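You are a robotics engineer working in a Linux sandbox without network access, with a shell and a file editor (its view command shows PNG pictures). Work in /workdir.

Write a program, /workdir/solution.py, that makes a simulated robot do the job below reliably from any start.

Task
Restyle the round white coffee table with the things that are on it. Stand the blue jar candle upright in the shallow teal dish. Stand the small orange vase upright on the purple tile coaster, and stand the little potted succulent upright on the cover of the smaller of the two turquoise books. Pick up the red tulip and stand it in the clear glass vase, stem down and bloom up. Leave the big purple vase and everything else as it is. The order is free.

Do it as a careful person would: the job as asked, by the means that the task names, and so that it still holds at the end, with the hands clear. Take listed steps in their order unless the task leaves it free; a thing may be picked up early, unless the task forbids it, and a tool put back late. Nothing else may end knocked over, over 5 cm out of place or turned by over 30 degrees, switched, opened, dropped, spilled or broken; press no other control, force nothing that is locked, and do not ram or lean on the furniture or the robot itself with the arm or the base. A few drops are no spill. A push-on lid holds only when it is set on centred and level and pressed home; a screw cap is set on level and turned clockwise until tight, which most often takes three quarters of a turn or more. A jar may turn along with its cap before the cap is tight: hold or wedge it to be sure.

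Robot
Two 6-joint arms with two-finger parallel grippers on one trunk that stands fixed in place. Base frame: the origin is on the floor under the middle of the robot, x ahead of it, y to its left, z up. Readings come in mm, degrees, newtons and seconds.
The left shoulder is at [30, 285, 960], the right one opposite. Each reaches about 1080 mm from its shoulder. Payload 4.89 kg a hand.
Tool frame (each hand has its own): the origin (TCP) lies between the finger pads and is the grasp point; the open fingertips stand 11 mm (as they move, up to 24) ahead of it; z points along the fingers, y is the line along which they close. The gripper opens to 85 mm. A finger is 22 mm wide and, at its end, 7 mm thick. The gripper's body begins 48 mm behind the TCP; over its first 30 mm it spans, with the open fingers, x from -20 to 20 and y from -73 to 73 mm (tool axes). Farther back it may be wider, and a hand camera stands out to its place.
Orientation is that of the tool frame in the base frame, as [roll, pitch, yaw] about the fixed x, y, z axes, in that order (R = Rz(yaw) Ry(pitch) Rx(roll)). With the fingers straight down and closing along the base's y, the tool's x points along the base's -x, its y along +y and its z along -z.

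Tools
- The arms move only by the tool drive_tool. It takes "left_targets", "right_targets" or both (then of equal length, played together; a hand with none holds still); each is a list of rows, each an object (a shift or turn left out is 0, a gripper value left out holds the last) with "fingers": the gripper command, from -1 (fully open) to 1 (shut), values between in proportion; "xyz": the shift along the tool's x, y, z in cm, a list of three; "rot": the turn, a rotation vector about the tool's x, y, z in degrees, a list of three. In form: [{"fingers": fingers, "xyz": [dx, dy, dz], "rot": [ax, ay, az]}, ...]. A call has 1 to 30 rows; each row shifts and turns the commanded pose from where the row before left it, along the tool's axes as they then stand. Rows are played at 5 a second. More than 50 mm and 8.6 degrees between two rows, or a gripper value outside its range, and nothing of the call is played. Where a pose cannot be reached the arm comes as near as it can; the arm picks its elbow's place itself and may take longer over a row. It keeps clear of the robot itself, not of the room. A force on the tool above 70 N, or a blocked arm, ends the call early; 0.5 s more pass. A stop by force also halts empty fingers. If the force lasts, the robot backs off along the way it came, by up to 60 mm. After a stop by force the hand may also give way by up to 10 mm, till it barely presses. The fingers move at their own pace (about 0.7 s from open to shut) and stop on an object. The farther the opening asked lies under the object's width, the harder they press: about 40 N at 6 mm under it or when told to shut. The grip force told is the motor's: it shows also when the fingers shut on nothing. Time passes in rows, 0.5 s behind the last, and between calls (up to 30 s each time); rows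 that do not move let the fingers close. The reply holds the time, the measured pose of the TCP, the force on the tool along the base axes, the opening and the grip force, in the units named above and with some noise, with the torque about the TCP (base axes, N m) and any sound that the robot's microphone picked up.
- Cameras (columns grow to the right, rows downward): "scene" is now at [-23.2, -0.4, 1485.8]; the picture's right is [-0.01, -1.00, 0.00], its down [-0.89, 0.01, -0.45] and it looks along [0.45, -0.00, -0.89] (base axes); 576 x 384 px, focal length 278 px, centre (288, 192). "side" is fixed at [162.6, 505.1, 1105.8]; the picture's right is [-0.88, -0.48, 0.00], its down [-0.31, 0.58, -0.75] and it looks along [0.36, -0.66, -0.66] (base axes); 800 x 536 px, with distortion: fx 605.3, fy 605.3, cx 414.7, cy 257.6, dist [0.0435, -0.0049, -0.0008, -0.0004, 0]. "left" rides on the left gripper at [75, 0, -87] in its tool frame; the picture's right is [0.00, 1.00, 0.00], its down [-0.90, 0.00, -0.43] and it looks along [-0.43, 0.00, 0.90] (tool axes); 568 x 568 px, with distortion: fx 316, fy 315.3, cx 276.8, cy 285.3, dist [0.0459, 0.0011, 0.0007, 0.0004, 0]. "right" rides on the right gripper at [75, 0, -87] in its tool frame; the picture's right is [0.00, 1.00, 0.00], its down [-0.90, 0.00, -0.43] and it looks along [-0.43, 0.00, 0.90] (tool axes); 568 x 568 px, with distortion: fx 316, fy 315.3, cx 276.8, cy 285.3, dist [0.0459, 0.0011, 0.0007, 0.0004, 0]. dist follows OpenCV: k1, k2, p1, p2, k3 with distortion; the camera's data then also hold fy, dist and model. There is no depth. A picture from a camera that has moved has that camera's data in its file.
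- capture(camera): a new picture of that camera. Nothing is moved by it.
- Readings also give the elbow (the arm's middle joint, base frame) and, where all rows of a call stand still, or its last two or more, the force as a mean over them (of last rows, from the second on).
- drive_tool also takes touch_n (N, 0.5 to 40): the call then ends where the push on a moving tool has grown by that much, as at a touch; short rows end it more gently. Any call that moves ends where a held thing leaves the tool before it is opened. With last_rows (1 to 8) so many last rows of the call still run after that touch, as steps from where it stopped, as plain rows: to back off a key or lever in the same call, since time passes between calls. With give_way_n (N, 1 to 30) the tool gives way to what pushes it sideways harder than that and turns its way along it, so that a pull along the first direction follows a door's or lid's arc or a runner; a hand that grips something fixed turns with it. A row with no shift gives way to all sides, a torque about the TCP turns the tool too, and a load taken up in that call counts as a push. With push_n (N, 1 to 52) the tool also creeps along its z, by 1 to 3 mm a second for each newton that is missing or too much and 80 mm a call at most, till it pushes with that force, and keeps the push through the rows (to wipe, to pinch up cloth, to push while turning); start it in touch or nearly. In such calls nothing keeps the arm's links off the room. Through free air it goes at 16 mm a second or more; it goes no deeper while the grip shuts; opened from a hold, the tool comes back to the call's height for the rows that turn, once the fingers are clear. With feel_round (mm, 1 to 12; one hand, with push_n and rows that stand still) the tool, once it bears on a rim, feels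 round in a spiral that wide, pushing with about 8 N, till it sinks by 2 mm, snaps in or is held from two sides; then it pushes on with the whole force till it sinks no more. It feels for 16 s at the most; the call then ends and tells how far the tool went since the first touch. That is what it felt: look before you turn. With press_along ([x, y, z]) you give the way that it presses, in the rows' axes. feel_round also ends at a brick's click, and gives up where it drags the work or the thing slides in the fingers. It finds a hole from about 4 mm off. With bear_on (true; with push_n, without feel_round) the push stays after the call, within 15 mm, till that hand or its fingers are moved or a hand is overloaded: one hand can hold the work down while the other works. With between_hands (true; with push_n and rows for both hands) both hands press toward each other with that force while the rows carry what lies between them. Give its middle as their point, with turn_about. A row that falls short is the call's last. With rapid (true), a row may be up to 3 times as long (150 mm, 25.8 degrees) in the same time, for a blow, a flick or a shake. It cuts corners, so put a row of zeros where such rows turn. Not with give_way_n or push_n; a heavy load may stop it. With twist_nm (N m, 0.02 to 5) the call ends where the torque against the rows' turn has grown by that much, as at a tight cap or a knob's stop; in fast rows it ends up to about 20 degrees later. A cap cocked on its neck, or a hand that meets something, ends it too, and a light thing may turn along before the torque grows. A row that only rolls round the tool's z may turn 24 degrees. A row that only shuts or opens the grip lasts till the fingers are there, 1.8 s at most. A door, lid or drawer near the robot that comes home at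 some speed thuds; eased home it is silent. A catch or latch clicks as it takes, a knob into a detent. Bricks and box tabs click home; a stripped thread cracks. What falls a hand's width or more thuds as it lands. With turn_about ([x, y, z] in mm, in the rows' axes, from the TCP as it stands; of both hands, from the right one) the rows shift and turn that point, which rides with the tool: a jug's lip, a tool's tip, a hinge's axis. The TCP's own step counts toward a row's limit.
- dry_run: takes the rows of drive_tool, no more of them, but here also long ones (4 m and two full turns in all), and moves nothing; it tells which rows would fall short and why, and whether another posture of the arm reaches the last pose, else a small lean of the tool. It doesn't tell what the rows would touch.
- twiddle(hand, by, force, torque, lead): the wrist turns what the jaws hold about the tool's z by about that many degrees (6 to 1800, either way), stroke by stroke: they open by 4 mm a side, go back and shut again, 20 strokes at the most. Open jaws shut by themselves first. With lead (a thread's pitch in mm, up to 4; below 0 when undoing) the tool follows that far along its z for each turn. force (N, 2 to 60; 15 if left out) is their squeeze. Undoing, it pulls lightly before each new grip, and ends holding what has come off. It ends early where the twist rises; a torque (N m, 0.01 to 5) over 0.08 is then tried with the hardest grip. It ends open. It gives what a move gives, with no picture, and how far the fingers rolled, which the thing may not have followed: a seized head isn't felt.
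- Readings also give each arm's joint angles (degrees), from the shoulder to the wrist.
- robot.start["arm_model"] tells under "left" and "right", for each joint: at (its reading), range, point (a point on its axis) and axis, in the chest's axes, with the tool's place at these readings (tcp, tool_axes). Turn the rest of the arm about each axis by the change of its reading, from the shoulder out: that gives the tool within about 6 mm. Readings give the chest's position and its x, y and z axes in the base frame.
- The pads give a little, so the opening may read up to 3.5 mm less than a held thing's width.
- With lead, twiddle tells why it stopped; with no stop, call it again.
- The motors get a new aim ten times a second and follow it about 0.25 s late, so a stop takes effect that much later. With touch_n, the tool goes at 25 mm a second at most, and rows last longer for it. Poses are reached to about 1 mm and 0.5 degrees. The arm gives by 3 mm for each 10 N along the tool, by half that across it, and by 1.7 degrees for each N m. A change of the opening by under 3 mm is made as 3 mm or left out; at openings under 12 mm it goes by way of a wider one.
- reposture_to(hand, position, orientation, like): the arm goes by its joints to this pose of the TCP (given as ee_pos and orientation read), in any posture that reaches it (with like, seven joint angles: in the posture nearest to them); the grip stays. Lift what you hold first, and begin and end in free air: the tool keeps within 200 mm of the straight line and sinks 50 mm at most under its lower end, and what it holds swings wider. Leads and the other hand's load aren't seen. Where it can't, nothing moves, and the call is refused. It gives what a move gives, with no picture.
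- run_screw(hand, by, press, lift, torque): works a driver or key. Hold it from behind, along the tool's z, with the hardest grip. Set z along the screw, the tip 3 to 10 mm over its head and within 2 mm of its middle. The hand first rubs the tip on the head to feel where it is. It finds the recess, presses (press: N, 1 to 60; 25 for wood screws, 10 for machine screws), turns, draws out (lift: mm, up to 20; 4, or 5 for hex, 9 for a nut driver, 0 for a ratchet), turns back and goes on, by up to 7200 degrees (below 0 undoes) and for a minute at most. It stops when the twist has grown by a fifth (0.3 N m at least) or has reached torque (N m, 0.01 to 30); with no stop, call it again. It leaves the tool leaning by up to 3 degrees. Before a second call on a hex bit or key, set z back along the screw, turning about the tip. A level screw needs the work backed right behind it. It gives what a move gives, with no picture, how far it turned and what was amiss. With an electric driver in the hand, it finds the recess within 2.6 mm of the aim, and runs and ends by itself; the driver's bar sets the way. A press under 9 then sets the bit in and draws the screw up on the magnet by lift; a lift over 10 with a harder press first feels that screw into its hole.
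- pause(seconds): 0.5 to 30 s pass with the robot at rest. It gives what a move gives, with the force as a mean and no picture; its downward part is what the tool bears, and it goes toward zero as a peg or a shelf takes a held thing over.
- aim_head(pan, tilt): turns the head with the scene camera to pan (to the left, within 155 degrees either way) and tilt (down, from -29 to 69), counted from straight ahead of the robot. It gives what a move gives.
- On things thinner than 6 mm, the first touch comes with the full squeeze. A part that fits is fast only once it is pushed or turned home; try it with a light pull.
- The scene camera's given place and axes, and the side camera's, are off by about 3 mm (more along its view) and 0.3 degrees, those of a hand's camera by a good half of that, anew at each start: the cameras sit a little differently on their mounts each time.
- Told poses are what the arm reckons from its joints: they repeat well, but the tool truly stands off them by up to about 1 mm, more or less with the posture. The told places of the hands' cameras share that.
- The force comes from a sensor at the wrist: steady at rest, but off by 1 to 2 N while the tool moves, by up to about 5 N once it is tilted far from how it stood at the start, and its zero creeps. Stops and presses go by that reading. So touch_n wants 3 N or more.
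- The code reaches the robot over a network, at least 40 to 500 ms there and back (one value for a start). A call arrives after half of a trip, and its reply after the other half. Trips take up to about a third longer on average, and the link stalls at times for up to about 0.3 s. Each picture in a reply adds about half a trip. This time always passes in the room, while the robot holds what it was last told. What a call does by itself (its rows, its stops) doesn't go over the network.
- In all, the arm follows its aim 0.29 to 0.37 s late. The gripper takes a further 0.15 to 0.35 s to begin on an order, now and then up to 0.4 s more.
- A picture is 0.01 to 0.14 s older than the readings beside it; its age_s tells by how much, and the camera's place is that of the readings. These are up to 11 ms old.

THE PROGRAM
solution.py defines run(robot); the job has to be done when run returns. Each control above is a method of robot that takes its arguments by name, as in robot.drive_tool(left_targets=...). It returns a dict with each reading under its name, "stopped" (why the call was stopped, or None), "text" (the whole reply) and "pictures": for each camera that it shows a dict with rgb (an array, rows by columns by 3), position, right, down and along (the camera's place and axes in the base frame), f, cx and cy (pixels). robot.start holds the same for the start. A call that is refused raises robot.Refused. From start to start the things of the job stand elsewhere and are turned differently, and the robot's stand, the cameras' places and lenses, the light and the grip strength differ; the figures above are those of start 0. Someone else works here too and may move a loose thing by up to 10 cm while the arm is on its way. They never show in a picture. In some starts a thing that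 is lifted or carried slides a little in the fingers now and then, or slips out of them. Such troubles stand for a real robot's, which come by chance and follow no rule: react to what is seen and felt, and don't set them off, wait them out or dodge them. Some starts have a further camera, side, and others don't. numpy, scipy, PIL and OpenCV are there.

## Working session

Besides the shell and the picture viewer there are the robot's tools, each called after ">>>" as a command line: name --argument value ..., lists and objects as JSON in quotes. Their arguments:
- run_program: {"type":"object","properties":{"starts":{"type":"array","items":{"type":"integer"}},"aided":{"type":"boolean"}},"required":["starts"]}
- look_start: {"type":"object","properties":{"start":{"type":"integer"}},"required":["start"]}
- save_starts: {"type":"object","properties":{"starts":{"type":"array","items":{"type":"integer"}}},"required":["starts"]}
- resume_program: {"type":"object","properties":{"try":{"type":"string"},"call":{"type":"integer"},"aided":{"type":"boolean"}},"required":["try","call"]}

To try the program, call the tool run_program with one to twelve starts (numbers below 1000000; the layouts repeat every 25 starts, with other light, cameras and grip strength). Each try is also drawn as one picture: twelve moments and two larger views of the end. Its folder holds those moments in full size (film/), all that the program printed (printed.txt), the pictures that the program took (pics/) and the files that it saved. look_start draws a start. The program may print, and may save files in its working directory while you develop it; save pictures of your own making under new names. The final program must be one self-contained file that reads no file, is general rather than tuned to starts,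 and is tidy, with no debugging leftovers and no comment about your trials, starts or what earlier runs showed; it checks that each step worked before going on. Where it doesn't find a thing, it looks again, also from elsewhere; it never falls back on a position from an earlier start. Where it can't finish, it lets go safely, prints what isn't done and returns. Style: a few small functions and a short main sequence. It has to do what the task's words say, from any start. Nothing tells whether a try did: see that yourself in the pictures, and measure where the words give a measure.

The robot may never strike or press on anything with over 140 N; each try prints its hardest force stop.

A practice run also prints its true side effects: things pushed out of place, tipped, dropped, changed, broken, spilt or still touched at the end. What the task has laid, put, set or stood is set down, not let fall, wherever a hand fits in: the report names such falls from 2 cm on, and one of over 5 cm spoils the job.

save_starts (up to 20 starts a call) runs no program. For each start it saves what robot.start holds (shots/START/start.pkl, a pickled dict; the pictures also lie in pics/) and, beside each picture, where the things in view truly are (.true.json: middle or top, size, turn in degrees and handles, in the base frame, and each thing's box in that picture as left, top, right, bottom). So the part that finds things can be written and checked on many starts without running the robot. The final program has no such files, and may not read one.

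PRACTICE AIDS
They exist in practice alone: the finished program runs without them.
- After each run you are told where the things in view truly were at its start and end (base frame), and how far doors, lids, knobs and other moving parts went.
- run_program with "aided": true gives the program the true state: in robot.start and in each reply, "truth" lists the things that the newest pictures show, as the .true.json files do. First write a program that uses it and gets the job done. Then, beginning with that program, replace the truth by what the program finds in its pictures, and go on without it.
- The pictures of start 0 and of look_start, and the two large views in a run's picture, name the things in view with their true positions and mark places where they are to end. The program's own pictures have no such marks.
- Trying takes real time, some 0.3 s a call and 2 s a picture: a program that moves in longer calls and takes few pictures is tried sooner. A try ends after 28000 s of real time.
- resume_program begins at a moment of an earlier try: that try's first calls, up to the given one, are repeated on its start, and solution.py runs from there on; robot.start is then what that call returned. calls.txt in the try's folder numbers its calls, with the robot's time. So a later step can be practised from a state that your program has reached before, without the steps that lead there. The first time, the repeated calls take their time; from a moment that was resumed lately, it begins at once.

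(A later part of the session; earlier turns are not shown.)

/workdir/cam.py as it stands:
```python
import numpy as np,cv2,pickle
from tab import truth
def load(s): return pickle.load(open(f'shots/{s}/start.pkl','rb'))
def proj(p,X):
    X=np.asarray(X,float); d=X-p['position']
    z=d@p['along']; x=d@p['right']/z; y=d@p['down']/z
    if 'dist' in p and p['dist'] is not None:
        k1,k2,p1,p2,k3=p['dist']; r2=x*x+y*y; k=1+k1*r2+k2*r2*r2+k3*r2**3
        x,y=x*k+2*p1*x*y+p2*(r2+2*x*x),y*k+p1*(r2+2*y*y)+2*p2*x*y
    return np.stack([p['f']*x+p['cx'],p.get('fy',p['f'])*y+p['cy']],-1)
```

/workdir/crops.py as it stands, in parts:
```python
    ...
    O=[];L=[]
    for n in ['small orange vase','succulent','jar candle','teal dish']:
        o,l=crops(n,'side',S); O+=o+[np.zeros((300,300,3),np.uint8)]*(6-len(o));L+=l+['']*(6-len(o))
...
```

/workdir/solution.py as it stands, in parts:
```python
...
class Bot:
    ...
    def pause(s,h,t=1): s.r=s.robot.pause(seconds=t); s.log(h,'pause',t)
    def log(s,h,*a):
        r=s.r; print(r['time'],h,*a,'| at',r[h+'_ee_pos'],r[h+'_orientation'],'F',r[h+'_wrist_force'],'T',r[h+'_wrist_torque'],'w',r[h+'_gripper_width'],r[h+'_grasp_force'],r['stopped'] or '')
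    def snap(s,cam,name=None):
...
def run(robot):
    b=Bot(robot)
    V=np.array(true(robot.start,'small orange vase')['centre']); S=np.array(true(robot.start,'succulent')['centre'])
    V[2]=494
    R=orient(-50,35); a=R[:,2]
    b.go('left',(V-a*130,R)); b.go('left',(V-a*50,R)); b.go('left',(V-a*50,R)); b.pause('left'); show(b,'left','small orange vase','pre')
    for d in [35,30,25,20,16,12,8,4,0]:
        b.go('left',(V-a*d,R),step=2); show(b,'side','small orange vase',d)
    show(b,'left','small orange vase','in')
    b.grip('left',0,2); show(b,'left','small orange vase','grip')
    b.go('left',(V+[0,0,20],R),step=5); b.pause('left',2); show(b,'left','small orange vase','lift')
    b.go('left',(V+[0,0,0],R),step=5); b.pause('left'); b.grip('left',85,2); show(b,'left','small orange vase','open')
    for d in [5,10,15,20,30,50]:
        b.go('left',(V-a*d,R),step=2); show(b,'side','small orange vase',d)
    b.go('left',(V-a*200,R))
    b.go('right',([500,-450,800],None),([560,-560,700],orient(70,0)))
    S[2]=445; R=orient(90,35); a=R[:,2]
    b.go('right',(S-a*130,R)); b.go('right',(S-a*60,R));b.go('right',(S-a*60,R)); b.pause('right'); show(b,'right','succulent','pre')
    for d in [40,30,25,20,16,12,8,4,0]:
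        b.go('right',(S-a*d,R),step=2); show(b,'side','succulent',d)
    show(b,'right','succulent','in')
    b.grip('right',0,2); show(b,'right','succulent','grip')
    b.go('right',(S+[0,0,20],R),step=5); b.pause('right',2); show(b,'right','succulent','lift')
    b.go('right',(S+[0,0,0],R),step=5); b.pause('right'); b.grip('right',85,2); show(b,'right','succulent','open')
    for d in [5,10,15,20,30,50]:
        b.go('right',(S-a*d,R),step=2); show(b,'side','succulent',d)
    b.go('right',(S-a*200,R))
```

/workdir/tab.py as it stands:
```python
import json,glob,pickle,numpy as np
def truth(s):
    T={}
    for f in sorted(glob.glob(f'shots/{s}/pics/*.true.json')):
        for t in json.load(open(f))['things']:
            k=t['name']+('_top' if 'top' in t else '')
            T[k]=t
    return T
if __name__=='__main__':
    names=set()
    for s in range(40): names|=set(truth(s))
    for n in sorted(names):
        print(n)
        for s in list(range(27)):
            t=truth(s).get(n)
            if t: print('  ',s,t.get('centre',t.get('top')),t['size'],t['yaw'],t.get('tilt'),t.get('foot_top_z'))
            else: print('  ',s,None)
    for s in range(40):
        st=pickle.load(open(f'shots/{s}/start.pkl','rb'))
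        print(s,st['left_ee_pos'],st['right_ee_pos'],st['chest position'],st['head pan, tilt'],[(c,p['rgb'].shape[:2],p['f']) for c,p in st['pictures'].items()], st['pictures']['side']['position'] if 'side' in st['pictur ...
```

View /workdir/v/a.png

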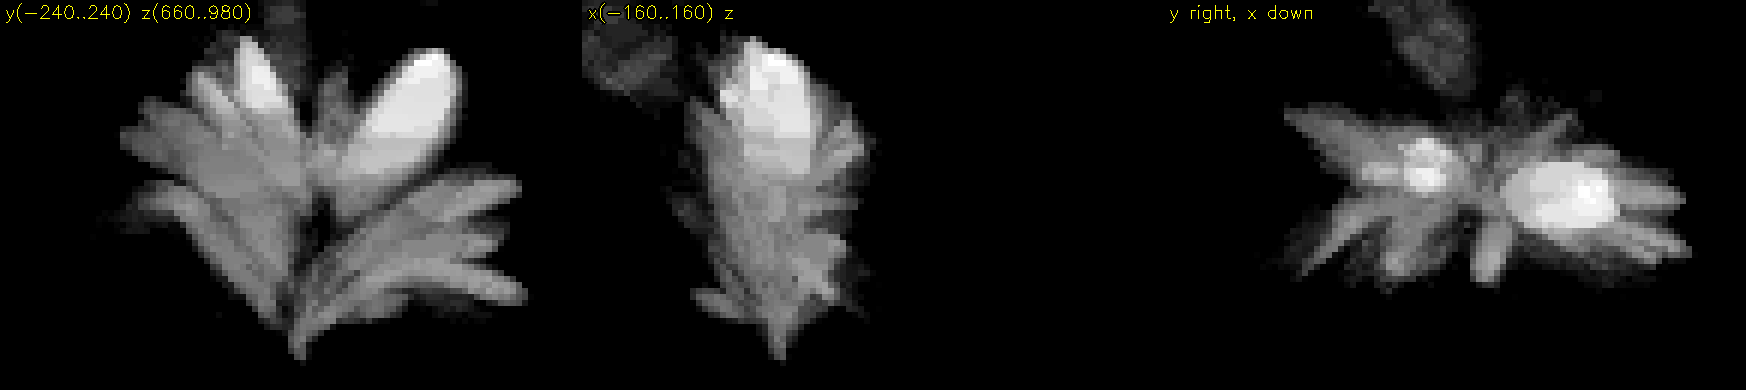

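View /workdir/v/b.png

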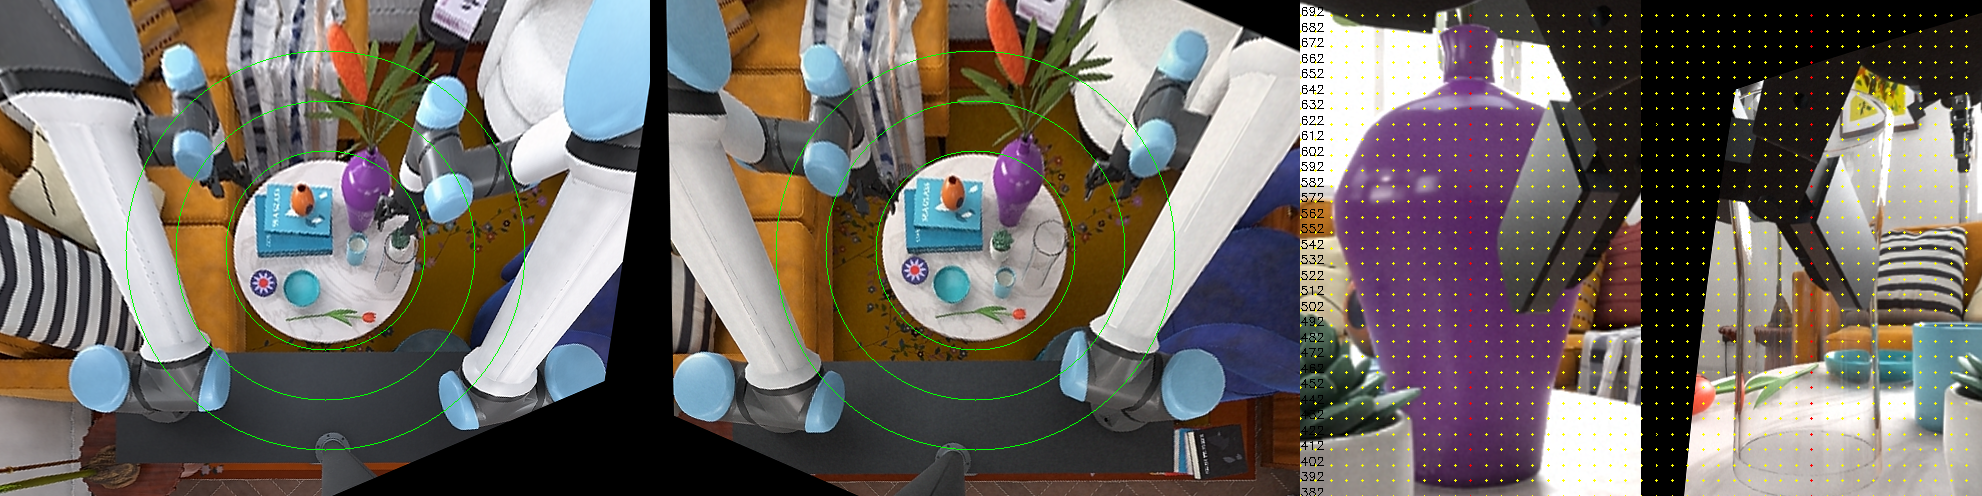

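```bash
cd /workdir
mkdir -p src; cat > src/10_head.py <<'E'
"""Restyle the coffee table: vase on coaster, candle in dish, succulent on book, tulip in glass.

Lengths are in mm and angles in degrees. A tool pose is [x, y, z, yaw, pitch]: the jaws always
close level, yaw is the heading (the hand camera trails behind it) and pitch swings the fingers
from straight down toward that heading.
"""
import cv2
import numpy as np
from scipy import ndimage
from scipy.optimize import least_squares
from scipy.spatial.transform import Rotation

TABLE_Z, TABLE_RADIUS = 402.0, 375.0
SIDE = {'left': 1, 'right': -1}
UP = np.array([0.0, 0.0, 1.0])


class Trouble(Exception):
    """A step did not work out."""


def wrap(angle):
    return (angle + 180) % 360 - 180


def heading(yaw):
    return np.stack([np.cos(np.radians(yaw)), np.sin(np.radians(yaw)), np.zeros_like(yaw)], -1)


def length(v):
    return np.linalg.norm(v, axis=-1)


E
cat > src/20_plan.py <<'E'
# ---------------------------------------------------------------- keeping clear of things

# Upright things as stacks of discs: (from height, to height, radius).
STACKS = {
    'orange vase': [(0, 66, 43), (66, 96, 32)],
    'candle': [(0, 85, 38)],
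    'succulent': [(0, 80, 43), (80, 105, 28)],
    'dish': [(0, 31, 72)],
    'coaster': [(0, 12, 54)],
    'glass': [(0, 150, 47), (150, 220, 55)],
    'purple vase': [(0, 100, 62), (100, 232, 85), (232, 300, 30)],
}
# Balls that cover the gripper and its camera, in the tool frame: (x, y, z, radius).
FINGER_BALLS = [(0, s * y, z, r) for s in (-1, 1) for y, z, r in ((46, 2, 12), (53, -20, 15))]
HAND_BALLS = [(0, -54, -52, 24), (0, 54, -52, 24), (0, -35, -82, 30), (0, 35, -82, 30),
              (0, 0, -115, 46), (0, 0, -160, 46), (0, 0, -205, 46), (0, 0, -262, 52),
              (78, 0, -95, 32), (50, 0, -120, 28)]


def tool_axes(pose):
    """The tool's x, y and z axes as the rows of a matrix."""
    ahead, pitch = heading(pose[..., 3]), np.radians(pose[..., 4:5])
    x = -np.cos(pitch) * ahead - np.sin(pitch) * UP
    z = np.sin(pitch) * ahead - np.cos(pitch) * UP
    return np.stack([x, np.cross(z, x), z], -2)


def shifted(pose, back=0.0, up=0.0):
    """The pose drawn back along the fingers and raised."""
    pose = np.array(pose, float)
    pose[..., :3] += up * UP - back * tool_axes(pose)[..., 2, :]
    return pose


def arm_balls(hand, pose):
    """Centres of balls along wrist and forearm, and the margin to the joints' limits."""
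    x, y, z = np.moveaxis(tool_axes(pose), -2, 0)
    base, offset = np.array([60.0, 420.0 * SIDE[hand], 960.0]), -134.0 * SIDE[hand]
    wrist = pose[..., :3] - 242 * z - base
    radius = np.maximum(length(wrist[..., :2]), 140)
    pan = np.degrees(np.arctan2(wrist[..., 1], wrist[..., 0]) - np.arcsin(offset / radius))
    out, across = heading(pan), heading(pan + 90)
    link = np.cross(z, across)
    bend = length(link)
    link /= bend[..., None] + 1e-9
    knuckle = wrist - 100 * link
    cuff = knuckle - offset * across
    span = length(cuff)
    rise = (np.arctan2(cuff[..., 2], (cuff * out).sum(-1))
            + np.arccos(np.clip((425 ** 2 + span ** 2 - 392 ** 2) / (850 * span), -1, 1)))
    elbow = 425 * (np.cos(rise)[..., None] * out + np.sin(rise)[..., None] * UP)
    roll = np.degrees(np.arctan2((y * link).sum(-1), -(x * link).sum(-1)))
    margin = np.min([810 - span, radius - 190, 3 * (172 - abs(roll)), 200 * (bend - 0.3)], 0)
    points = [wrist, knuckle, knuckle - 20 * link, (knuckle + cuff) / 2]
    points += [cuff + t * (elbow - cuff) for t in (0, 0.2, 0.4, 0.6)]
    return np.stack(points, -2) + base, margin


def block(centre, z0, z1, radius=0.0, half=(0.0, 0.0), yaw=0.0):
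    """An upright box with rounded corners; a disc when it has only a radius."""
    return [centre[0], centre[1], yaw, half[0], half[1], radius, z0, z1]


def distance(points, blocks):
    """How far each point is from the nearest block; below zero inside one."""
    px, py, pz = np.moveaxis(points.astype(np.float32), -1, 0)
    nearest = np.full(px.shape, 1e4, np.float32)
    for cx, cy, yaw, hx, hy, radius, z0, z1 in np.array(blocks, np.float32):
        c, s, dx, dy = np.cos(np.radians(yaw)), np.sin(np.radians(yaw)), px - cx, py - cy
        u, v = abs(c * dx + s * dy) - hx, abs(c * dy - s * dx) - hy
        flat = np.sqrt(np.maximum(u, 0) ** 2 + np.maximum(v, 0) ** 2) - radius
        flat += np.minimum(np.maximum(u, v), 0)
        tall = np.maximum(z0 - pz, pz - z1)
        outside = np.sqrt(np.maximum(flat, 0) ** 2 + np.maximum(tall, 0) ** 2)
        nearest = np.minimum(nearest, outside + np.minimum(np.maximum(flat, tall), 0))
    return nearest


def clearance(hand, pose, blocks, extra=FINGER_BALLS):
    """The least gap between the blocks and the arm, with `extra` balls riding on the tool."""
    balls = np.array(HAND_BALLS + list(extra), float)
    arm, margin = arm_balls(hand, pose)
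    points = np.concatenate([pose[..., None, :3] + balls[:, :3] @ tool_axes(pose), arm], -2)
    radii = np.concatenate([balls[:, 3], np.full(arm.shape[-2], 56)])
    return np.minimum((distance(points, blocks) - radii).min(-1), margin)


def unwound(hand, pose):
    """The same pose with its yaw on the turn that the wrist's last joint can reach."""
    pose = np.array(pose, float)
    facing = np.degrees(np.arctan2(pose[..., 1] - 420 * SIDE[hand], pose[..., 0] - 60))
    facing = facing + 12 * SIDE[hand]
    pose[..., 3] = facing + wrap(pose[..., 3] - facing)
    return pose


def find_path(hand, start, end, blocks, extra=FINGER_BALLS, keep_level=False):
    """A short smooth path with room to spare, by the cross-entropy method.

    With keep_level the pitch goes straight from start to end and the path stays low.
    """
    t = np.linspace(0, 1, 41)[:, None]
    line, waves = start + (end - start) * t, np.sin(np.pi * t * np.arange(1, 6))
    at_ends = clearance(hand, line[[0, -1]], blocks, extra)
    wanted = np.minimum(35, np.minimum(at_ends[0] + 250 * t, at_ends[1] + 250 * (1 - t)))[:, 0]
    if (clearance(hand, line, blocks, extra) >= wanted - 2).all():
        return line
    rng = np.random.default_rng(0)
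    for width in (1.0, 1.6, 0.5, 2.2):
        spread = width * np.array([90, 90, 90, 35, 0 if keep_level else 15]) / np.arange(1, 6)[:, None]
        elite = np.zeros((2, 5, 5))
        elite[1, 0, 2] = 200
        for _ in range(30):
            fresh = elite.mean(0) + spread * rng.normal(size=(110, 5, 5))
            weights = np.concatenate([elite, fresh])
            paths = line + waves @ weights
            gaps = clearance(hand, paths, blocks, extra)
            cost = (length(np.diff(paths, axis=1) * [1, 1, 1, 1.5, 2]).sum(1)
                    + 0.3 * (np.maximum(wanted - gaps, 0) ** 2).sum(1)
                    + 1.5 * keep_level * paths[..., 2].mean(1))
            order = np.argsort(cost)[:14]
            elite = weights[order]
            spread = 0.6 * spread + 0.4 * elite.std(0)
        if (gaps[order[0]] >= np.minimum(wanted - 4, 10)).all():
            return paths[order[0]]
    raise Trouble('no free way for the %s hand' % hand)


E
cat > src/30_bot.py <<'E'
# ---------------------------------------------------------------- driving the arms

class Arms:
    """The robot, its last reply, and the pose that each hand was last told to take."""

    def __init__(self, robot):
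        self.robot, self.reply, self.aim = robot, robot.start, {}
        for hand in SIDE:
            self.aim[hand] = self.measured(hand)

    def measured(self, hand):
        turn = Rotation.from_euler('xyz', self.reply[hand + '_orientation'], degrees=True)
        return np.array(self.reply[hand + '_ee_pos'], float), turn

    def pose(self, hand):
        position, turn = self.measured(hand)
        x, y, z = turn.as_matrix().T
        yaw, pitch = np.degrees([np.arctan2(-y[0], y[1]), np.arctan2(-x[2], -z[2])])
        return unwound(hand, [*position, yaw, pitch])

    def width(self, hand):
        return self.reply[hand + '_gripper_width']

    def follow(self, hand, path, step=40.0, **options):
        """Drive along the poses in rows of about `step` mm; tells why it stopped, if it did."""
        path = np.vstack([self.pose(hand), path])
        path[:, 3] = np.unwrap(path[:, 3], period=360)
        moves = np.diff(path, axis=0)
        effort = np.maximum(length(moves[:, :3]) / step, length(moves[:, 3:]) / min(7, step / 4))
        marks = np.concatenate([[0], np.cumsum(effort + 1e-6)])
        stops = np.linspace(0, marks[-1], int(marks[-1]) + 2)[1:]
        poses = np.stack([np.interp(stops, marks, column) for column in path.T], -1)
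        for first in range(0, len(poses), 30):
            rows = [self.row(hand, pose) for pose in poses[first:first + 30]]
            self.reply = self.robot.drive_tool(**{hand + '_targets': rows}, **options)
            if self.reply['stopped']:
                self.aim[hand] = self.measured(hand)
                return self.reply['stopped']
        return None

    def row(self, hand, pose):
        position, turn = self.aim[hand]
        new_turn = Rotation.from_matrix(tool_axes(pose).T)
        self.aim[hand] = pose[:3], new_turn
        return {'xyz': (turn.inv().apply(pose[:3] - position) / 10).tolist(),
                'rot': (turn.inv() * new_turn).as_rotvec(degrees=True).tolist()}

    def set_jaws(self, hand, opening):
        self.reply = self.robot.drive_tool(**{hand + '_targets': [{'fingers': 1 - opening / 42.5}]})

    def picture(self, camera):
        return self.robot.capture(camera=camera)['pictures'][camera]


E
cat > t1.py <<'E'
exec(open('src/10_head.py').read()+open('src/20_plan.py').read())
import re
from cam import load
for s in range(3):
    st=load(s)
    for h in SIDE:
        pose=np.array(st[h+'_ee_pos']+[0,0.]);a,m=arm_balls(h,pose)
        el=a[4]+(a[5]-a[4])*5
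        print(h,el.round(),st[h+'_elbow'],m,(np.array(st['arm_model'][h]['point'][4])+[0,0,960]).round(),a[4].round())
E
python3 t1.py
```

```text
left [ 302.  365. 1305.] [301.0, 359.0, 1305.1] 140.0 [532. 307. 993.] [534. 313. 993.]
right [ 210. -412. 1357.] [210.0, -405.1, 1356.9] 140.0 [ 402. -394. 1016.] [ 403. -401. 1016.]
left [ 343.  385. 1275.] [341.9, 377.9, 1274.9] 140.0 [617. 345. 998.] [618. 352. 998.]
right [ 314. -427. 1301.] [314.1, -419.9, 1301.1] 140.0 [ 525. -426.  970.] [ 524. -433.  970.]
left [ 298.  414. 1312.] [298.2, 406.9, 1312.0] 140.0 [442. 403. 948.] [443. 410. 948.]
right [ 325. -373. 1289.] [324.0, -366.0, 1289.0] 140.0 [ 487. -336.  933.] [ 488. -343.  933.]
```

```bash
cd /workdir; cat > e3.py <<'E'
import pickle
NAMES={'orange vase':'small orange vase','candle':'jar candle','succulent':'succulent','dish':'teal dish','coaster':'tile coaster','glass':'glass vase','purple vase':'purple vase','book':'Sea Glass book','big book':'Coastal Houses book','tulip':'red tulip'}
def update(scene,r,tag=''):
    for n,tn in NAMES.items():
        t=next((x for x in r['truth'] if x['name']==tn and 'centre' in x),None)
        if t:
            new=np.array([*t['centre'][:2],t['foot_top_z'][0],t['yaw'],t['tilt']])
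            if n in scene and (length(new[:3]-scene[n][:3])>1.5 or abs(new[4]-scene[n][4])>1): print('   MOVED',tag,n,scene[n],'->',new)
            scene[n]=new
K=[0]
def look(arms,scene,cam,tag):
    r=arms.robot.capture(camera=cam); update(scene,r,tag); K[0]+=1
    pickle.dump((r['pictures'][cam],r['truth'],{k:v for k,v in r.items() if k not in('pictures','truth')}),open('%02d_%s_%s.pkl'%(K[0],cam,tag.replace(' ','_')),'wb'))
def obstacles(scene,without=()):
    P=scene['purple vase']; T=P[:2]+[-120,140]
    blocks=[block(T,0,TABLE_Z,TABLE_RADIUS),block((40,0),760,800,half=(125,600)),block((0,0),0,800,100),
            block(P[:2]+[3,22],700,950,40,(40,140)),block(scene['book'],TABLE_Z,454,half=(125,90),yaw=scene['book'][3]),
            block(scene['big book'],TABLE_Z,436,half=(148,113),yaw=scene['big book'][3]),block(scene['tulip'],TABLE_Z,442,30,(150,0),scene['tulip'][3])]
    for n,st in STACKS.items():
        if n not in without: blocks+=[block(scene[n],scene[n][2]+a,scene[n][2]+b,r) for a,b,r in st]
    return blocks
GRIPS={'orange vase':{0:(0,51),20:(0,50),35:(3,47),-20:(0,50),-35:(-3,47)},'candle':{0:(0,50),15:(0,55),30:(0,55),-15:(0,55),-30:(0,55)},
       'succulent':{0:(0,60),20:(0,60),35:(0,57),45:(0,52),-20:(0,60),-35:(0,57),-45:(0,52)}}
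def grip_pose(foot,yaw,pitch,name):
    back,h=GRIPS[name][pitch]; yaw=np.asarray(yaw,float)
    return np.concatenate([foot[:3]+h*UP-back*heading(yaw),yaw[...,None],np.full(yaw.shape+(1,),pitch)],-1)
def choose(scene,name,goal):
    blocks=obstacles(scene,[name]); yaws=np.arange(-180,180,10.); best=None
    for hand in SIDE:
        for pitch in GRIPS[name]:
            ends=[unwound(hand,grip_pose(f,yaws,pitch,name)) for f in (scene[name],goal)]
            gap=[np.min([clearance(hand,shifted(e,b,u),blocks) for b,u in ((0,0),(40,0),(90,0),(0,40))],0) for e in ends]
            sc=np.minimum(gap[0],30)[:,None]+np.minimum(gap[1],30)[None]+np.minimum(np.minimum(gap[0][:,None],gap[1][None]),15)*2-0.03*abs(ends[0][:,None,3]-ends[1][None,:,3])
            sc=sc+{'candle':-.05*abs(pitch),'orange vase':.15*abs(pitch),'succulent':.15*abs(pitch)}[name]+SIDE[hand]*(scene[name][1]+goal[1])*.01
            i,j=np.unravel_index(sc.argmax(),sc.shape)
            if best is None or sc[i,j]>best[0]: best=(sc[i,j],hand,ends[0][i],ends[1][j],gap[0][i],gap[1][j])
    print(name,'choice',*[np.round(x,1) if not isinstance(x,str) else x for x in best]); return best[1:4]
def park(arms,scene,hand):
    end=np.array([480,500*SIDE[hand],800,0,0.])
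    if length(arms.pose(hand)-end)>20: say(arms,hand,'park',arms.follow(hand,find_path(hand,arms.pose(hand),end,obstacles(scene))))
def say(arms,h,tag,stop=None):
    r=arms.reply; print(r['time'],h,tag,arms.pose(h).round(1),'F',r[h+'_wrist_force'],'w',r[h+'_gripper_width'],r[h+'_grasp_force'],stop or '', [l for l in r['text'].split('\n') if 'sound' in l or 'hear' in l] or '')
def transfer(arms,scene,name,base,dz):
    goal=scene[base][:3]+dz*UP
    hand,a,b=choose(scene,name,goal)
    park(arms,scene,'left' if hand=='right' else 'right')
    say(arms,hand,'pre',arms.follow(hand,find_path(hand,arms.pose(hand),shifted(a,90),obstacles(scene))))
    for back in (90,45):
        was=scene[name].copy(); look(arms,scene,hand,f'{name} {back}')
        if length(was[:2]-scene[name][:2])>10:
            arms.follow(hand,[shifted(a,120)]); look(arms,scene,'scene',name+' moved'); return False
        a[:2]+=scene[name][:2]-was[:2]
        say(arms,hand,'in',arms.follow(hand,[shifted(a,back-45)],step=10 if back==90 else 4,touch_n=6))
    arms.set_jaws(hand,0); say(arms,hand,'shut'); look(arms,scene,hand,name+' shut')
    say(arms,hand,'lift',s:=arms.follow(hand,[shifted(a,0,30)],step=10)); look(arms,scene,hand,name+' lift')
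    rel=lambda: print('   rel',name,(scene[name][:3]-arms.pose(hand)[:3]).round(1),scene[name][3:])
    rel()
    if not s:
        ax=tool_axes(a); h=GRIPS[name][a[4]][1]
        load=[(*(ax@((z-h)*UP)),r) for z,r in ((25,42),(60,42))]
        path=find_path(hand,arms.pose(hand),shifted(b,0,50),obstacles(scene,[name]),FINGER_BALLS+load,True)
        print('   path',path[::5].round().tolist())
        for part in (path[:14],path[14:28],path[28:]):
            say(arms,hand,'carry',s:=arms.follow(hand,part,step=25)); look(arms,scene,hand,name+' carry'); rel()
            if s: break
    if s or arms.width(hand)<40:
        print(arms.reply['text'][:300]); arms.reply=arms.robot.pause(seconds=2); look(arms,scene,'scene',name+' lost'); look(arms,scene,hand,name+' lost'); arms.set_jaws(hand,85); arms.follow(hand,[shifted(arms.pose(hand),90)]); return False
    look(arms,scene,'scene',name+' over')
    b[:2]+=scene[base][:2]-goal[:2]
    arms.follow(hand,[shifted(b,0,50),shifted(b,0,20)],step=15)
    say(arms,hand,'down',arms.follow(hand,[shifted(b,0,-8)],step=1.5,touch_n=4)); look(arms,scene,hand,name+' down'); rel()
    arms.set_jaws(hand,85); here=arms.pose(hand)
    say(arms,hand,'out',arms.follow(hand,[shifted(here,40)],step=6)); arms.follow(hand,[shifted(here,90)],step=20); look(arms,scene,hand,name+' placed')
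    return True
def run(robot):
    np.set_printoptions(suppress=True)
    arms=Arms(robot); scene={}; update(scene,robot.start)
    for h in SIDE: park(arms,scene,h)
    look(arms,scene,'scene','start')
    for h in SIDE: look(arms,scene,h,'start')
    for name,base,dz in (('orange vase','coaster',12),('candle','dish',6),('succulent','book',18)):
        for k in range(3):
            if scene[name][4]>20: print('TIPPED',name); break
            try:
                if transfer(arms,scene,name,base,dz): break
            except Trouble as e: print('TROUBLE',e); return
    for h in SIDE: park(arms,scene,h)
    look(arms,scene,'scene','end')
E
cat src/10_head.py src/20_plan.py src/30_bot.py e3.py > solution.py
```

```text
(no output)
```

>>> run_program --starts '[1]' --aided true

```text
start 1: the program ran to its end; ended at 115 s after 81 calls; force stops 0; side effects: none; picture: runs/005_start1/film.png
truly, at the start (base frame, mm): jar candle middle [672.0, -104.0, 444.0], turned -51.0 degrees; teal dish middle [627.0, 55.0, 418.0], turned -90.0 degrees; small orange vase middle [912.0, 45.0, 502.0], turned -90.0 degrees; tile coaster middle [662.0, 200.0, 408.0], turned -90.0 degrees; succulent middle [792.0, -320.0, 454.0], turned -90.0 degrees; Sea Glass book middle [917.0, 65.0, 445.0], turned -94.0 degrees; red tulip middle [518.0, -60.0, 421.0], turned -90.0 degrees; glass vase middle [662.0, -280.0, 512.0], turned -90.0 degrees; flowering branch middle [915.0, -154.0, 676.0], turned -90.0 degrees; purple vase middle [912.0, -176.0, 540.0], turned -90.0 degrees; Coastal Houses book middle [882.0, 85.0, 419.0], turned -88.0 degrees
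truly, at the end (base frame, mm): jar candle middle [628.0, 57.0, 450.0], turned -49.0 degrees; teal dish middle [627.0, 55.0, 418.0], turned -90.0 degrees; small orange vase middle [665.0, 196.0, 462.0], turned -95.0 degrees; tile coaster middle [662.0, 200.0, 408.0], turned -90.0 degrees; succulent middle [920.0, 65.0, 506.0], turned -161.0 degrees; Sea Glass book middle [917.0, 65.0, 445.0], turned -94.0 degrees; red tulip middle [518.0, -60.0, 421.0], turned -90.0 degrees; glass vase top [662.0, -280.0, 414.0], turned -90.0 degrees; glass vase middle [662.0, -280.0, 512.0], turned -90.0 degrees
454.   90.   45.] [917.  65. 506.  20.  45.] 32.1 -5.3
79.4 right pre [ 791.7 -382.7  518.5   90.    44.9] F [-1.4, -0.6, 0.0] w 85.2 0.1  
82.2 right in [ 791.8 -351.1  486.8   90.1   44.8] F [-1.4, -0.9, 0.4] w 85.2 0.0  
85.8 right in [ 791.1 -320.5  455.6   90.1   44.8] F [-0.6, -1.2, 0.9] w 85.2 0.1 stopped in row 12 (right hand): the force on the tool changed by as much as was asked; the commanded pose now lies on the row's line, as far along as the tool got 
87.9 right shut [ 791.2 -320.6  455.9   90.1   44.8] F [-1.6, -1.0, 0.6] w 81.2 40.6  
89.5 right lift [ 792.2 -319.6  484.2   90.1   44.8] F [-1.1, -0.9, -3.5] w 81.2 40.5  
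   MOVED succulent lift succulent [ 791. -320.  402.  -90.    0.] -> [ 792. -319.  430.  -90.    0.]
   rel succulent [ -0.2   0.6 -54.2] [-90.   0.]
   path [[792.0, -320.0, 484.0, 90.0, 45.0], [787.0, -363.0, 604.0, 75.0, 45.0], [765.0, -326.0, 696.0, 55.0, 45.0], [745.0, -230.0, 716.0, 31.0, 45.0], [744.0, -144.0, 676.0, 17.0, 45.0], [752.0, -93.0, 636.0, 13.0, 45.0], [773.0, -54.0, 616.0, 6.0, 45.0], [828.0, -3.0, 593.0, 5.0, 45.0], [917.0, 65.0, 556.0, 20.0, 45.0]]
93.7 right carry [ 751.4 -271.1  718.1   40.3   44.9] F [-0.4, -1.0, -3.5] w 80.8 39.9  
   MOVED succulent carry succulent [ 792. -319.  430.  -90.    0.] -> [ 752. -270.  660. -140.    0.]
   rel succulent [  0.6   1.1 -58.1] [-140.    0.]
96.5 right carry [758.2 -77.6 627.1  10.2  45. ] F [0.0, -0.4, -3.3] w 80.8 39.1  
   MOVED succulent carry succulent [ 752. -270.  660. -140.    0.] -> [ 760.  -77.  562. -170.    1.]
   rel succulent [  1.8   0.6 -65.1] [-170.    1.]
99.6 right carry [917.8  64.8 556.   19.8  44.8] F [-0.3, -0.6, -3.3] w 80.8 39.3  
   MOVED succulent carry succulent [ 760.  -77.  562. -170.    1.] -> [ 920.   66.  491. -160.    2.]
   rel succulent [  2.2   1.2 -65. ] [-160.    2.]
103.9 right down [918.9  64.4 518.7  19.8  45. ] F [-0.1, 0.2, -1.2] w 80.8 38.7 stopped in row 9 (right hand): the force on the tool changed by as much as was asked; the commanded pose now lies on the row's line, as far along as the tool got 
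   MOVED succulent down succulent [ 920.   65.  491. -160.    2.] -> [ 921.   65.  454. -160.    2.]
   rel succulent [  2.1   0.6 -64.7] [-160.    2.]
107.5 right out [892.7  54.8 546.8  19.8  44.9] F [0.4, -0.1, -0.1] w 85.2 0.1  
   MOVED succulent placed succulent [ 921.   65.  454. -160.    2.] -> [ 920.   65.  454. -161.    0.]
114.4 right park [ 480.1 -499.2  801.     0.     0.2] F [0.0, 0.0, 0.1] w 85.2 0.1
```

```bash
cd /workdir; grep -E "choice|rel|stopped|MOVED" runs/005_start1/printed.txt | grep -v "MOVED.*\(lift\|carry\|down\)" | cut -c1-150 | head -24; cat > logf.py <<'E'
def print(*a,**k):
    with open('log.txt','a') as f: f.write(' '.join(str(x) for x in a)+'\n')
E
cat src/10_head.py src/20_plan.py src/30_bot.py logf.py e3.py > solution.py
```

```text
orange vase choice 97.7 left [910.5  47.6 501.  -60.   35. ] [660.5 202.6 461.  -60.   35. ] 31.5 33.4
   MOVED orange vase 90 orange vase [912.  45. 454. -90.   0.] -> [948. 133. 454. -90.   0.]
orange vase choice 98.6 left [946.1 135.3 501.  -50.   35. ] [660.1 202.3 461.  -50.   35. ] 32.8 33.4
   rel orange vase [  2.7  -3.3 -48.4] [-90.   0.]
   rel orange vase [  3.2  -3.8 -48. ] [-96.   0.]
   rel orange vase [  2.   -3.3 -51.4] [-97.   4.]
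   rel orange vase [  1.7  -3.1 -51.2] [-95.   4.]
36.2 left down [660.3 202.6 462.3 -50.1  34.8] F [0.3, -0.7, 2.0] w 82.0 39.2 stopped in row 16 (left hand): the force on the tool changed by as much 
   rel orange vase [  2.7  -3.6 -51.3] [-95.   4.]
   MOVED orange vase placed orange vase [663. 199. 411. -95.   4.] -> [665. 196. 414. -95.   0.]
candle choice 75.8 right [ 672. -104.  457.  -30.  -15.] [627.  55. 463. -30. -15.] 32.1 16.1
   rel candle [ -1.4  -0.2 -82.5] [-49.   1.]
   rel candle [ -0.7  -0.2 -82.4] [-50.   1.]
   rel candle [ -0.3   1.  -82.9] [-50.   1.]
   rel candle [ -0.5  -0.1 -82.8] [-49.   1.]
68.3 right down [628.3  56.5 490.  -30.2 -15.1] F [-0.7, 0.0, -2.2] w 75.2 40.3 stopped in row 5 (right hand): the force on the tool changed by as muc
   rel candle [ -0.3   0.5 -82. ] [-49.   0.]
succulent choice 21.3 right [ 792. -320.  454.   90.   45.] [917.  65. 506.  20.  45.] 32.1 -5.3
85.8 right in [ 791.1 -320.5  455.6   90.1   44.8] F [-0.6, -1.2, 0.9] w 85.2 0.1 stopped in row 12 (right hand): the force on the tool changed by as 
   rel succulent [ -0.2   0.6 -54.2] [-90.   0.]
   rel succulent [  0.6   1.1 -58.1] [-140.    0.]
   rel succulent [  1.8   0.6 -65.1] [-170.    1.]
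   rel succulent [  2.2   1.2 -65. ] [-160.    2.]
103.9 right down [918.9  64.4 518.7  19.8  45. ] F [-0.1, 0.2, -1.2] w 80.8 38.7 stopped in row 9 (right hand): the force on the tool changed by as mu
```

>>> run_program --starts '[2,3,4,5,7,8,9,10]' --aided true

```text
start 2: the program ran to its end; ended at 116 s after 77 calls; force stops 0; side effects: none; picture: runs/006_start2/film.png
truly, at the start (base frame, mm): jar candle middle [571.0, 4.0, 444.0], turned 56.0 degrees; teal dish middle [565.0, 141.0, 418.0], turned -90.0 degrees; small orange vase middle [850.0, 131.0, 502.0], turned -90.0 degrees; tile coaster middle [616.0, 315.0, 408.0], turned -106.0 degrees; succulent middle [730.0, -234.0, 454.0], turned -90.0 degrees; Sea Glass book middle [855.0, 151.0, 445.0], turned -94.0 degrees; red tulip middle [456.0, 26.0, 421.0], turned -90.0 degrees; glass vase middle [612.0, -204.0, 512.0], turned -2.0 degrees; purple vase middle [850.0, -90.0, 540.0], turned -90.0 degrees; flowering branch middle [853.0, -68.0, 676.0], turned -90.0 degrees; Coastal Houses book middle [820.0, 171.0, 419.0], turned -88.0 degrees
truly, at the end (base frame, mm): jar candle middle [565.0, 141.0, 450.0], turned 57.0 degrees; teal dish middle [565.0, 141.0, 418.0], turned -90.0 degrees; small orange vase middle [616.0, 314.0, 462.0], turned -90.0 degrees; tile coaster middle [616.0, 315.0, 408.0], turned -106.0 degrees; succulent middle [856.0, 150.0, 506.0], turned 170.0 degrees; Sea Glass book middle [855.0, 151.0, 445.0], turned -94.0 degrees; red tulip middle [456.0, 26.0, 421.0], turned -90.0 degrees; glass vase top [612.0, -204.0, 414.0], turned -2.0 degrees

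start 3: the program ran to its end; ended at 112 s after 77 calls; force stops 0; side effects: none; picture: runs/006_start3/film.png
truly, at the start (base frame, mm): jar candle middle [522.0, 1.0, 444.0], turned -114.0 degrees; teal dish middle [515.0, 146.0, 418.0], turned -90.0 degrees; small orange vase middle [800.0, 136.0, 502.0], turned -90.0 degrees; tile coaster middle [556.0, 309.0, 408.0], turned -15.0 degrees; succulent middle [680.0, -229.0, 454.0], turned -90.0 degrees; Sea Glass book middle [805.0, 156.0, 445.0], turned -94.0 degrees; red tulip middle [406.0, 31.0, 421.0], turned -90.0 degrees; flowering branch middle [803.0, -63.0, 676.0], turned -90.0 degrees; glass vase middle [549.0, -168.0, 512.0], turned 89.0 degrees; Coastal Houses book middle [770.0, 176.0, 419.0], turned -88.0 degrees; purple vase middle [800.0, -85.0, 540.0], turned -90.0 degrees
truly, at the end (base frame, mm): jar candle middle [515.0, 146.0, 450.0], turned -114.0 degrees; teal dish middle [515.0, 146.0, 418.0], turned -90.0 degrees; small orange vase middle [555.0, 309.0, 462.0], turned -90.0 degrees; tile coaster middle [556.0, 309.0, 408.0], turned -15.0 degrees; succulent middle [806.0, 157.0, 506.0], turned -159.0 degrees; Sea Glass book middle [805.0, 156.0, 445.0], turned -94.0 degrees; red tulip middle [406.0, 31.0, 421.0], turned -90.0 degrees; glass vase top [549.0, -168.0, 414.0], turned 89.0 degrees

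start 4: the program ran to its end; ended at 120 s after 77 calls; force stops 0; side effects: none; picture: runs/006_start4/film.png
truly, at the start (base frame, mm): jar candle middle [642.0, -93.0, 444.0], turned 83.0 degrees; teal dish middle [633.0, 122.0, 418.0], turned -174.0 degrees; small orange vase middle [883.0, 95.0, 502.0], turned -90.0 degrees; tile coaster middle [638.0, 275.0, 408.0], turned 99.0 degrees; succulent middle [763.0, -270.0, 454.0], turned -90.0 degrees; Sea Glass book middle [888.0, 115.0, 445.0], turned -94.0 degrees; red tulip middle [489.0, -10.0, 421.0], turned -90.0 degrees; glass vase middle [633.0, -230.0, 512.0], turned -90.0 degrees; purple vase middle [883.0, -126.0, 540.0], turned -90.0 degrees; flowering branch middle [886.0, -104.0, 676.0], turned -90.0 degrees; Coastal Houses book middle [853.0, 135.0, 419.0], turned -88.0 degrees
truly, at the end (base frame, mm): jar candle middle [633.0, 122.0, 450.0], turned 83.0 degrees; teal dish middle [633.0, 122.0, 418.0], turned -174.0 degrees; small orange vase middle [637.0, 275.0, 462.0], turned -92.0 degrees; tile coaster middle [638.0, 275.0, 408.0], turned 99.0 degrees; succulent middle [887.0, 115.0, 506.0], turned -160.0 degrees; Sea Glass book middle [888.0, 115.0, 445.0], turned -94.0 degrees; red tulip middle [489.0, -10.0, 421.0], turned -90.0 degrees; glass vase top [633.0, -230.0, 414.0], turned -90.0 degrees; glass vase middle [633.0, -230.0, 512.0], turned -90.0 degrees

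start 5: the program ran to its end; ended at 122 s after 81 calls; force stops 0; side effects: none; picture: runs/006_start5/film.png
truly, at the start (base frame, mm): jar candle middle [615.0, -70.0, 444.0], turned 142.0 degrees; teal dish middle [565.0, 120.0, 418.0], turned -90.0 degrees; small orange vase middle [850.0, 110.0, 502.0], turned -90.0 degrees; tile coaster middle [573.0, 291.0, 408.0], turned 86.0 degrees; succulent middle [730.0, -255.0, 454.0], turned -90.0 degrees; Sea Glass book middle [855.0, 130.0, 445.0], turned -94.0 degrees; red tulip middle [456.0, 5.0, 421.0], turned -90.0 degrees; glass vase top [600.0, -215.0, 414.0], turned -90.0 degrees; glass vase middle [600.0, -215.0, 512.0], turned -90.0 degrees; flowering branch middle [853.0, -89.0, 676.0], turned -90.0 degrees; purple vase middle [850.0, -111.0, 540.0], turned -90.0 degrees; Coastal Houses book middle [820.0, 150.0, 419.0], turned -88.0 degrees
truly, at the end (base frame, mm): jar candle middle [565.0, 120.0, 450.0], turned 146.0 degrees; teal dish middle [565.0, 120.0, 418.0], turned -90.0 degrees; small orange vase middle [571.0, 292.0, 462.0], turned -90.0 degrees; tile coaster middle [573.0, 291.0, 408.0], turned 86.0 degrees; succulent middle [858.0, 129.0, 506.0], turned -160.0 degrees; Sea Glass book middle [855.0, 130.0, 445.0], turned -94.0 degrees; red tulip middle [456.0, 5.0, 421.0], turned -90.0 degrees; glass vase top [600.0, -215.0, 414.0], turned -90.0 degrees; glass vase middle [600.0, -215.0, 512.0], turned -90.0 degrees; black and white striped cushion middle [452.0, 891.0, 588.0]

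start 7: the program ran to its end; ended at 126 s after 81 calls; force stops 0; side effects: none; picture: runs/006_start7/film.png
truly, at the start (base frame, mm): jar candle middle [582.0, -50.0, 444.0], turned 77.0 degrees; teal dish middle [613.0, 99.0, 418.0], turned 178.0 degrees; small orange vase middle [859.0, 95.0, 502.0], turned -90.0 degrees; tile coaster middle [628.0, 277.0, 408.0], turned 77.0 degrees; succulent middle [739.0, -270.0, 454.0], turned -90.0 degrees; Sea Glass book middle [864.0, 115.0, 445.0], turned -94.0 degrees; red tulip middle [465.0, -10.0, 421.0], turned -90.0 degrees; glass vase middle [616.0, -185.0, 512.0], turned -165.0 degrees; purple vase middle [859.0, -126.0, 540.0], turned -90.0 degrees; flowering branch middle [862.0, -104.0, 676.0], turned -90.0 degrees; Coastal Houses book middle [829.0, 135.0, 419.0], turned -88.0 degrees
truly, at the end (base frame, mm): jar candle middle [612.0, 99.0, 450.0], turned 77.0 degrees; teal dish middle [613.0, 99.0, 418.0], turned 179.0 degrees; small orange vase middle [628.0, 277.0, 462.0], turned -90.0 degrees; tile coaster middle [628.0, 277.0, 408.0], turned 77.0 degrees; succulent middle [865.0, 114.0, 506.0], turned 177.0 degrees; Sea Glass book middle [864.0, 115.0, 445.0], turned -94.0 degrees; red tulip middle [465.0, -10.0, 421.0], turned -90.0 degrees

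start 8: the program ran to its end; ended at 139 s after 77 calls; force stops 0; side effects: none; picture: runs/006_start8/film.png
truly, at the start (base frame, mm): jar candle middle [663.0, -143.0, 444.0], turned -51.0 degrees; teal dish middle [606.0, 30.0, 418.0], turned 0.0 degrees; small orange vase middle [850.0, 44.0, 502.0], turned -90.0 degrees; tile coaster middle [604.0, 212.0, 408.0], turned 59.0 degrees; succulent middle [730.0, -321.0, 454.0], turned -90.0 degrees; Sea Glass book middle [855.0, 64.0, 445.0], turned -94.0 degrees; red tulip middle [414.0, -28.0, 421.0], turned 90.0 degrees; glass vase middle [600.0, -281.0, 512.0], turned -90.0 degrees; Coastal Houses book middle [820.0, 84.0, 419.0], turned -88.0 degrees; flowering branch middle [853.0, -155.0, 676.0], turned -90.0 degrees; purple vase middle [850.0, -177.0, 540.0], turned -90.0 degrees
truly, at the end (base frame, mm): jar candle middle [608.0, 30.0, 450.0], turned -51.0 degrees; teal dish middle [606.0, 30.0, 418.0], turned 0.0 degrees; small orange vase middle [605.0, 210.0, 462.0], turned -88.0 degrees; tile coaster middle [604.0, 212.0, 408.0], turned 59.0 degrees; succulent middle [857.0, 63.0, 506.0], turned -180.0 degrees; Sea Glass book middle [855.0, 64.0, 445.0], turned -94.0 degrees; red tulip middle [414.0, -28.0, 421.0], turned 90.0 degrees; glass vase top [600.0, -281.0, 414.0], turned -90.0 degrees; glass vase middle [600.0, -281.0, 512.0], turned -90.0 degrees

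start 9: the program crashed; ended at 150 s after 92 calls; force stops 0; side effects: none; picture: runs/006_start9/film.png
truly, at the start (base frame, mm): jar candle middle [749.0, -101.0, 444.0], turned -29.0 degrees; teal dish middle [654.0, 137.0, 418.0], turned 80.0 degrees; small orange vase middle [906.0, 95.0, 502.0], turned -90.0 degrees; tile coaster middle [687.0, 293.0, 408.0], turned 4.0 degrees; succulent middle [786.0, -270.0, 454.0], turned -90.0 degrees; Sea Glass book middle [911.0, 115.0, 445.0], turned -94.0 degrees; red tulip middle [512.0, -10.0, 421.0], turned -90.0 degrees; glass vase middle [676.0, -253.0, 512.0], turned 91.0 degrees; Coastal Houses book middle [876.0, 135.0, 419.0], turned -88.0 degrees; purple vase middle [906.0, -126.0, 540.0], turned -90.0 degrees; flowering branch middle [909.0, -104.0, 676.0], turned -90.0 degrees
truly, at the end (base frame, mm): jar candle middle [653.0, 137.0, 450.0], turned -29.0 degrees; teal dish middle [654.0, 137.0, 418.0], turned 80.0 degrees; small orange vase middle [687.0, 291.0, 462.0], turned -88.0 degrees; tile coaster middle [687.0, 293.0, 408.0], turned 4.0 degrees; succulent middle [904.0, 113.0, 506.0], turned -151.0 degrees; Sea Glass book middle [911.0, 115.0, 445.0], turned -94.0 degrees; red tulip middle [512.0, -10.0, 421.0], turned -90.0 degrees; Coastal Houses book middle [876.0, 135.0, 419.0], turned -88.0 degrees; purple vase middle [906.0, -126.0, 540.0], turned -90.0 degrees; flowering branch middle [909.0, -104.0, 676.0], turned -90.0 degrees; coffee table middle [786.0, 14.0, 205.0], turned -90.0 degrees; glass vase middle [675.0, -253.0, 512.0], turned 92.0 degrees
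Traceback (most recent call last):
  File "solution.py", line 304, in run
    for h in SIDE: park(arms,scene,h)
                   ~~~~^^^^^^^^^^^^^^
  File "solution.py", line 257, in park
    if length(arms.pose(hand)-end)>20: say(arms,hand,'park',arms.follow(hand,find_path(hand,arms.pose(hand),end,obstacles(scene))))
                                                            ~~~~~~~~~~~^^^^^^^^^^^^^^^^^^^^^^^^^^^^^^^^^^^^^^^^^^^^^^^^^^^^^^^^^^^
  File "solution.py", line 196, in follow
    self.reply = self.robot.drive_tool(**{hand + '_targets': rows}, **options)
                 ~~~~~~~~~~~~~~~~~~~~~^^^^^^^^^^^^^^^^^^^^^^^^^^^^^^^^^^^^^^^^
Refused: row 1 steps farther than a row can; nothing moved

start 10: the program ran to its end; ended at 183 s after 129 calls; force stops 0; side effects: none; picture: runs/006_start10/film.png
truly, at the start (base frame, mm): jar candle middle [653.0, -113.0, 444.0], turned -21.0 degrees; teal dish middle [515.0, 101.0, 418.0], turned -90.0 degrees; small orange vase middle [800.0, 91.0, 502.0], turned -90.0 degrees; tile coaster middle [568.0, 291.0, 408.0], turned -95.0 degrees; succulent middle [680.0, -274.0, 454.0], turned -90.0 degrees; Sea Glass book middle [805.0, 111.0, 445.0], turned -94.0 degrees; red tulip middle [406.0, -14.0, 421.0], turned -90.0 degrees; glass vase middle [556.0, -258.0, 512.0], turned 3.0 degrees; purple vase middle [800.0, -130.0, 540.0], turned -90.0 degrees; Coastal Houses book middle [770.0, 131.0, 419.0], turned -88.0 degrees; flowering branch middle [803.0, -108.0, 676.0], turned -90.0 degrees
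truly, at the end (base frame, mm): jar candle middle [515.0, 100.0, 450.0], turned -31.0 degrees; teal dish middle [515.0, 101.0, 418.0], turned -90.0 degrees; small orange vase middle [569.0, 291.0, 462.0], turned -91.0 degrees; tile coaster middle [568.0, 291.0, 408.0], turned -95.0 degrees; succulent middle [805.0, 109.0, 506.0], turned 174.0 degrees; Sea Glass book middle [805.0, 111.0, 445.0], turned -94.0 degrees; red tulip middle [406.0, -14.0, 421.0], turned -90.0 degrees; glass vase top [556.0, -258.0, 414.0], turned 3.0 degrees; glass vase middle [556.0, -258.0, 512.0], turned 3.0 degrees
```

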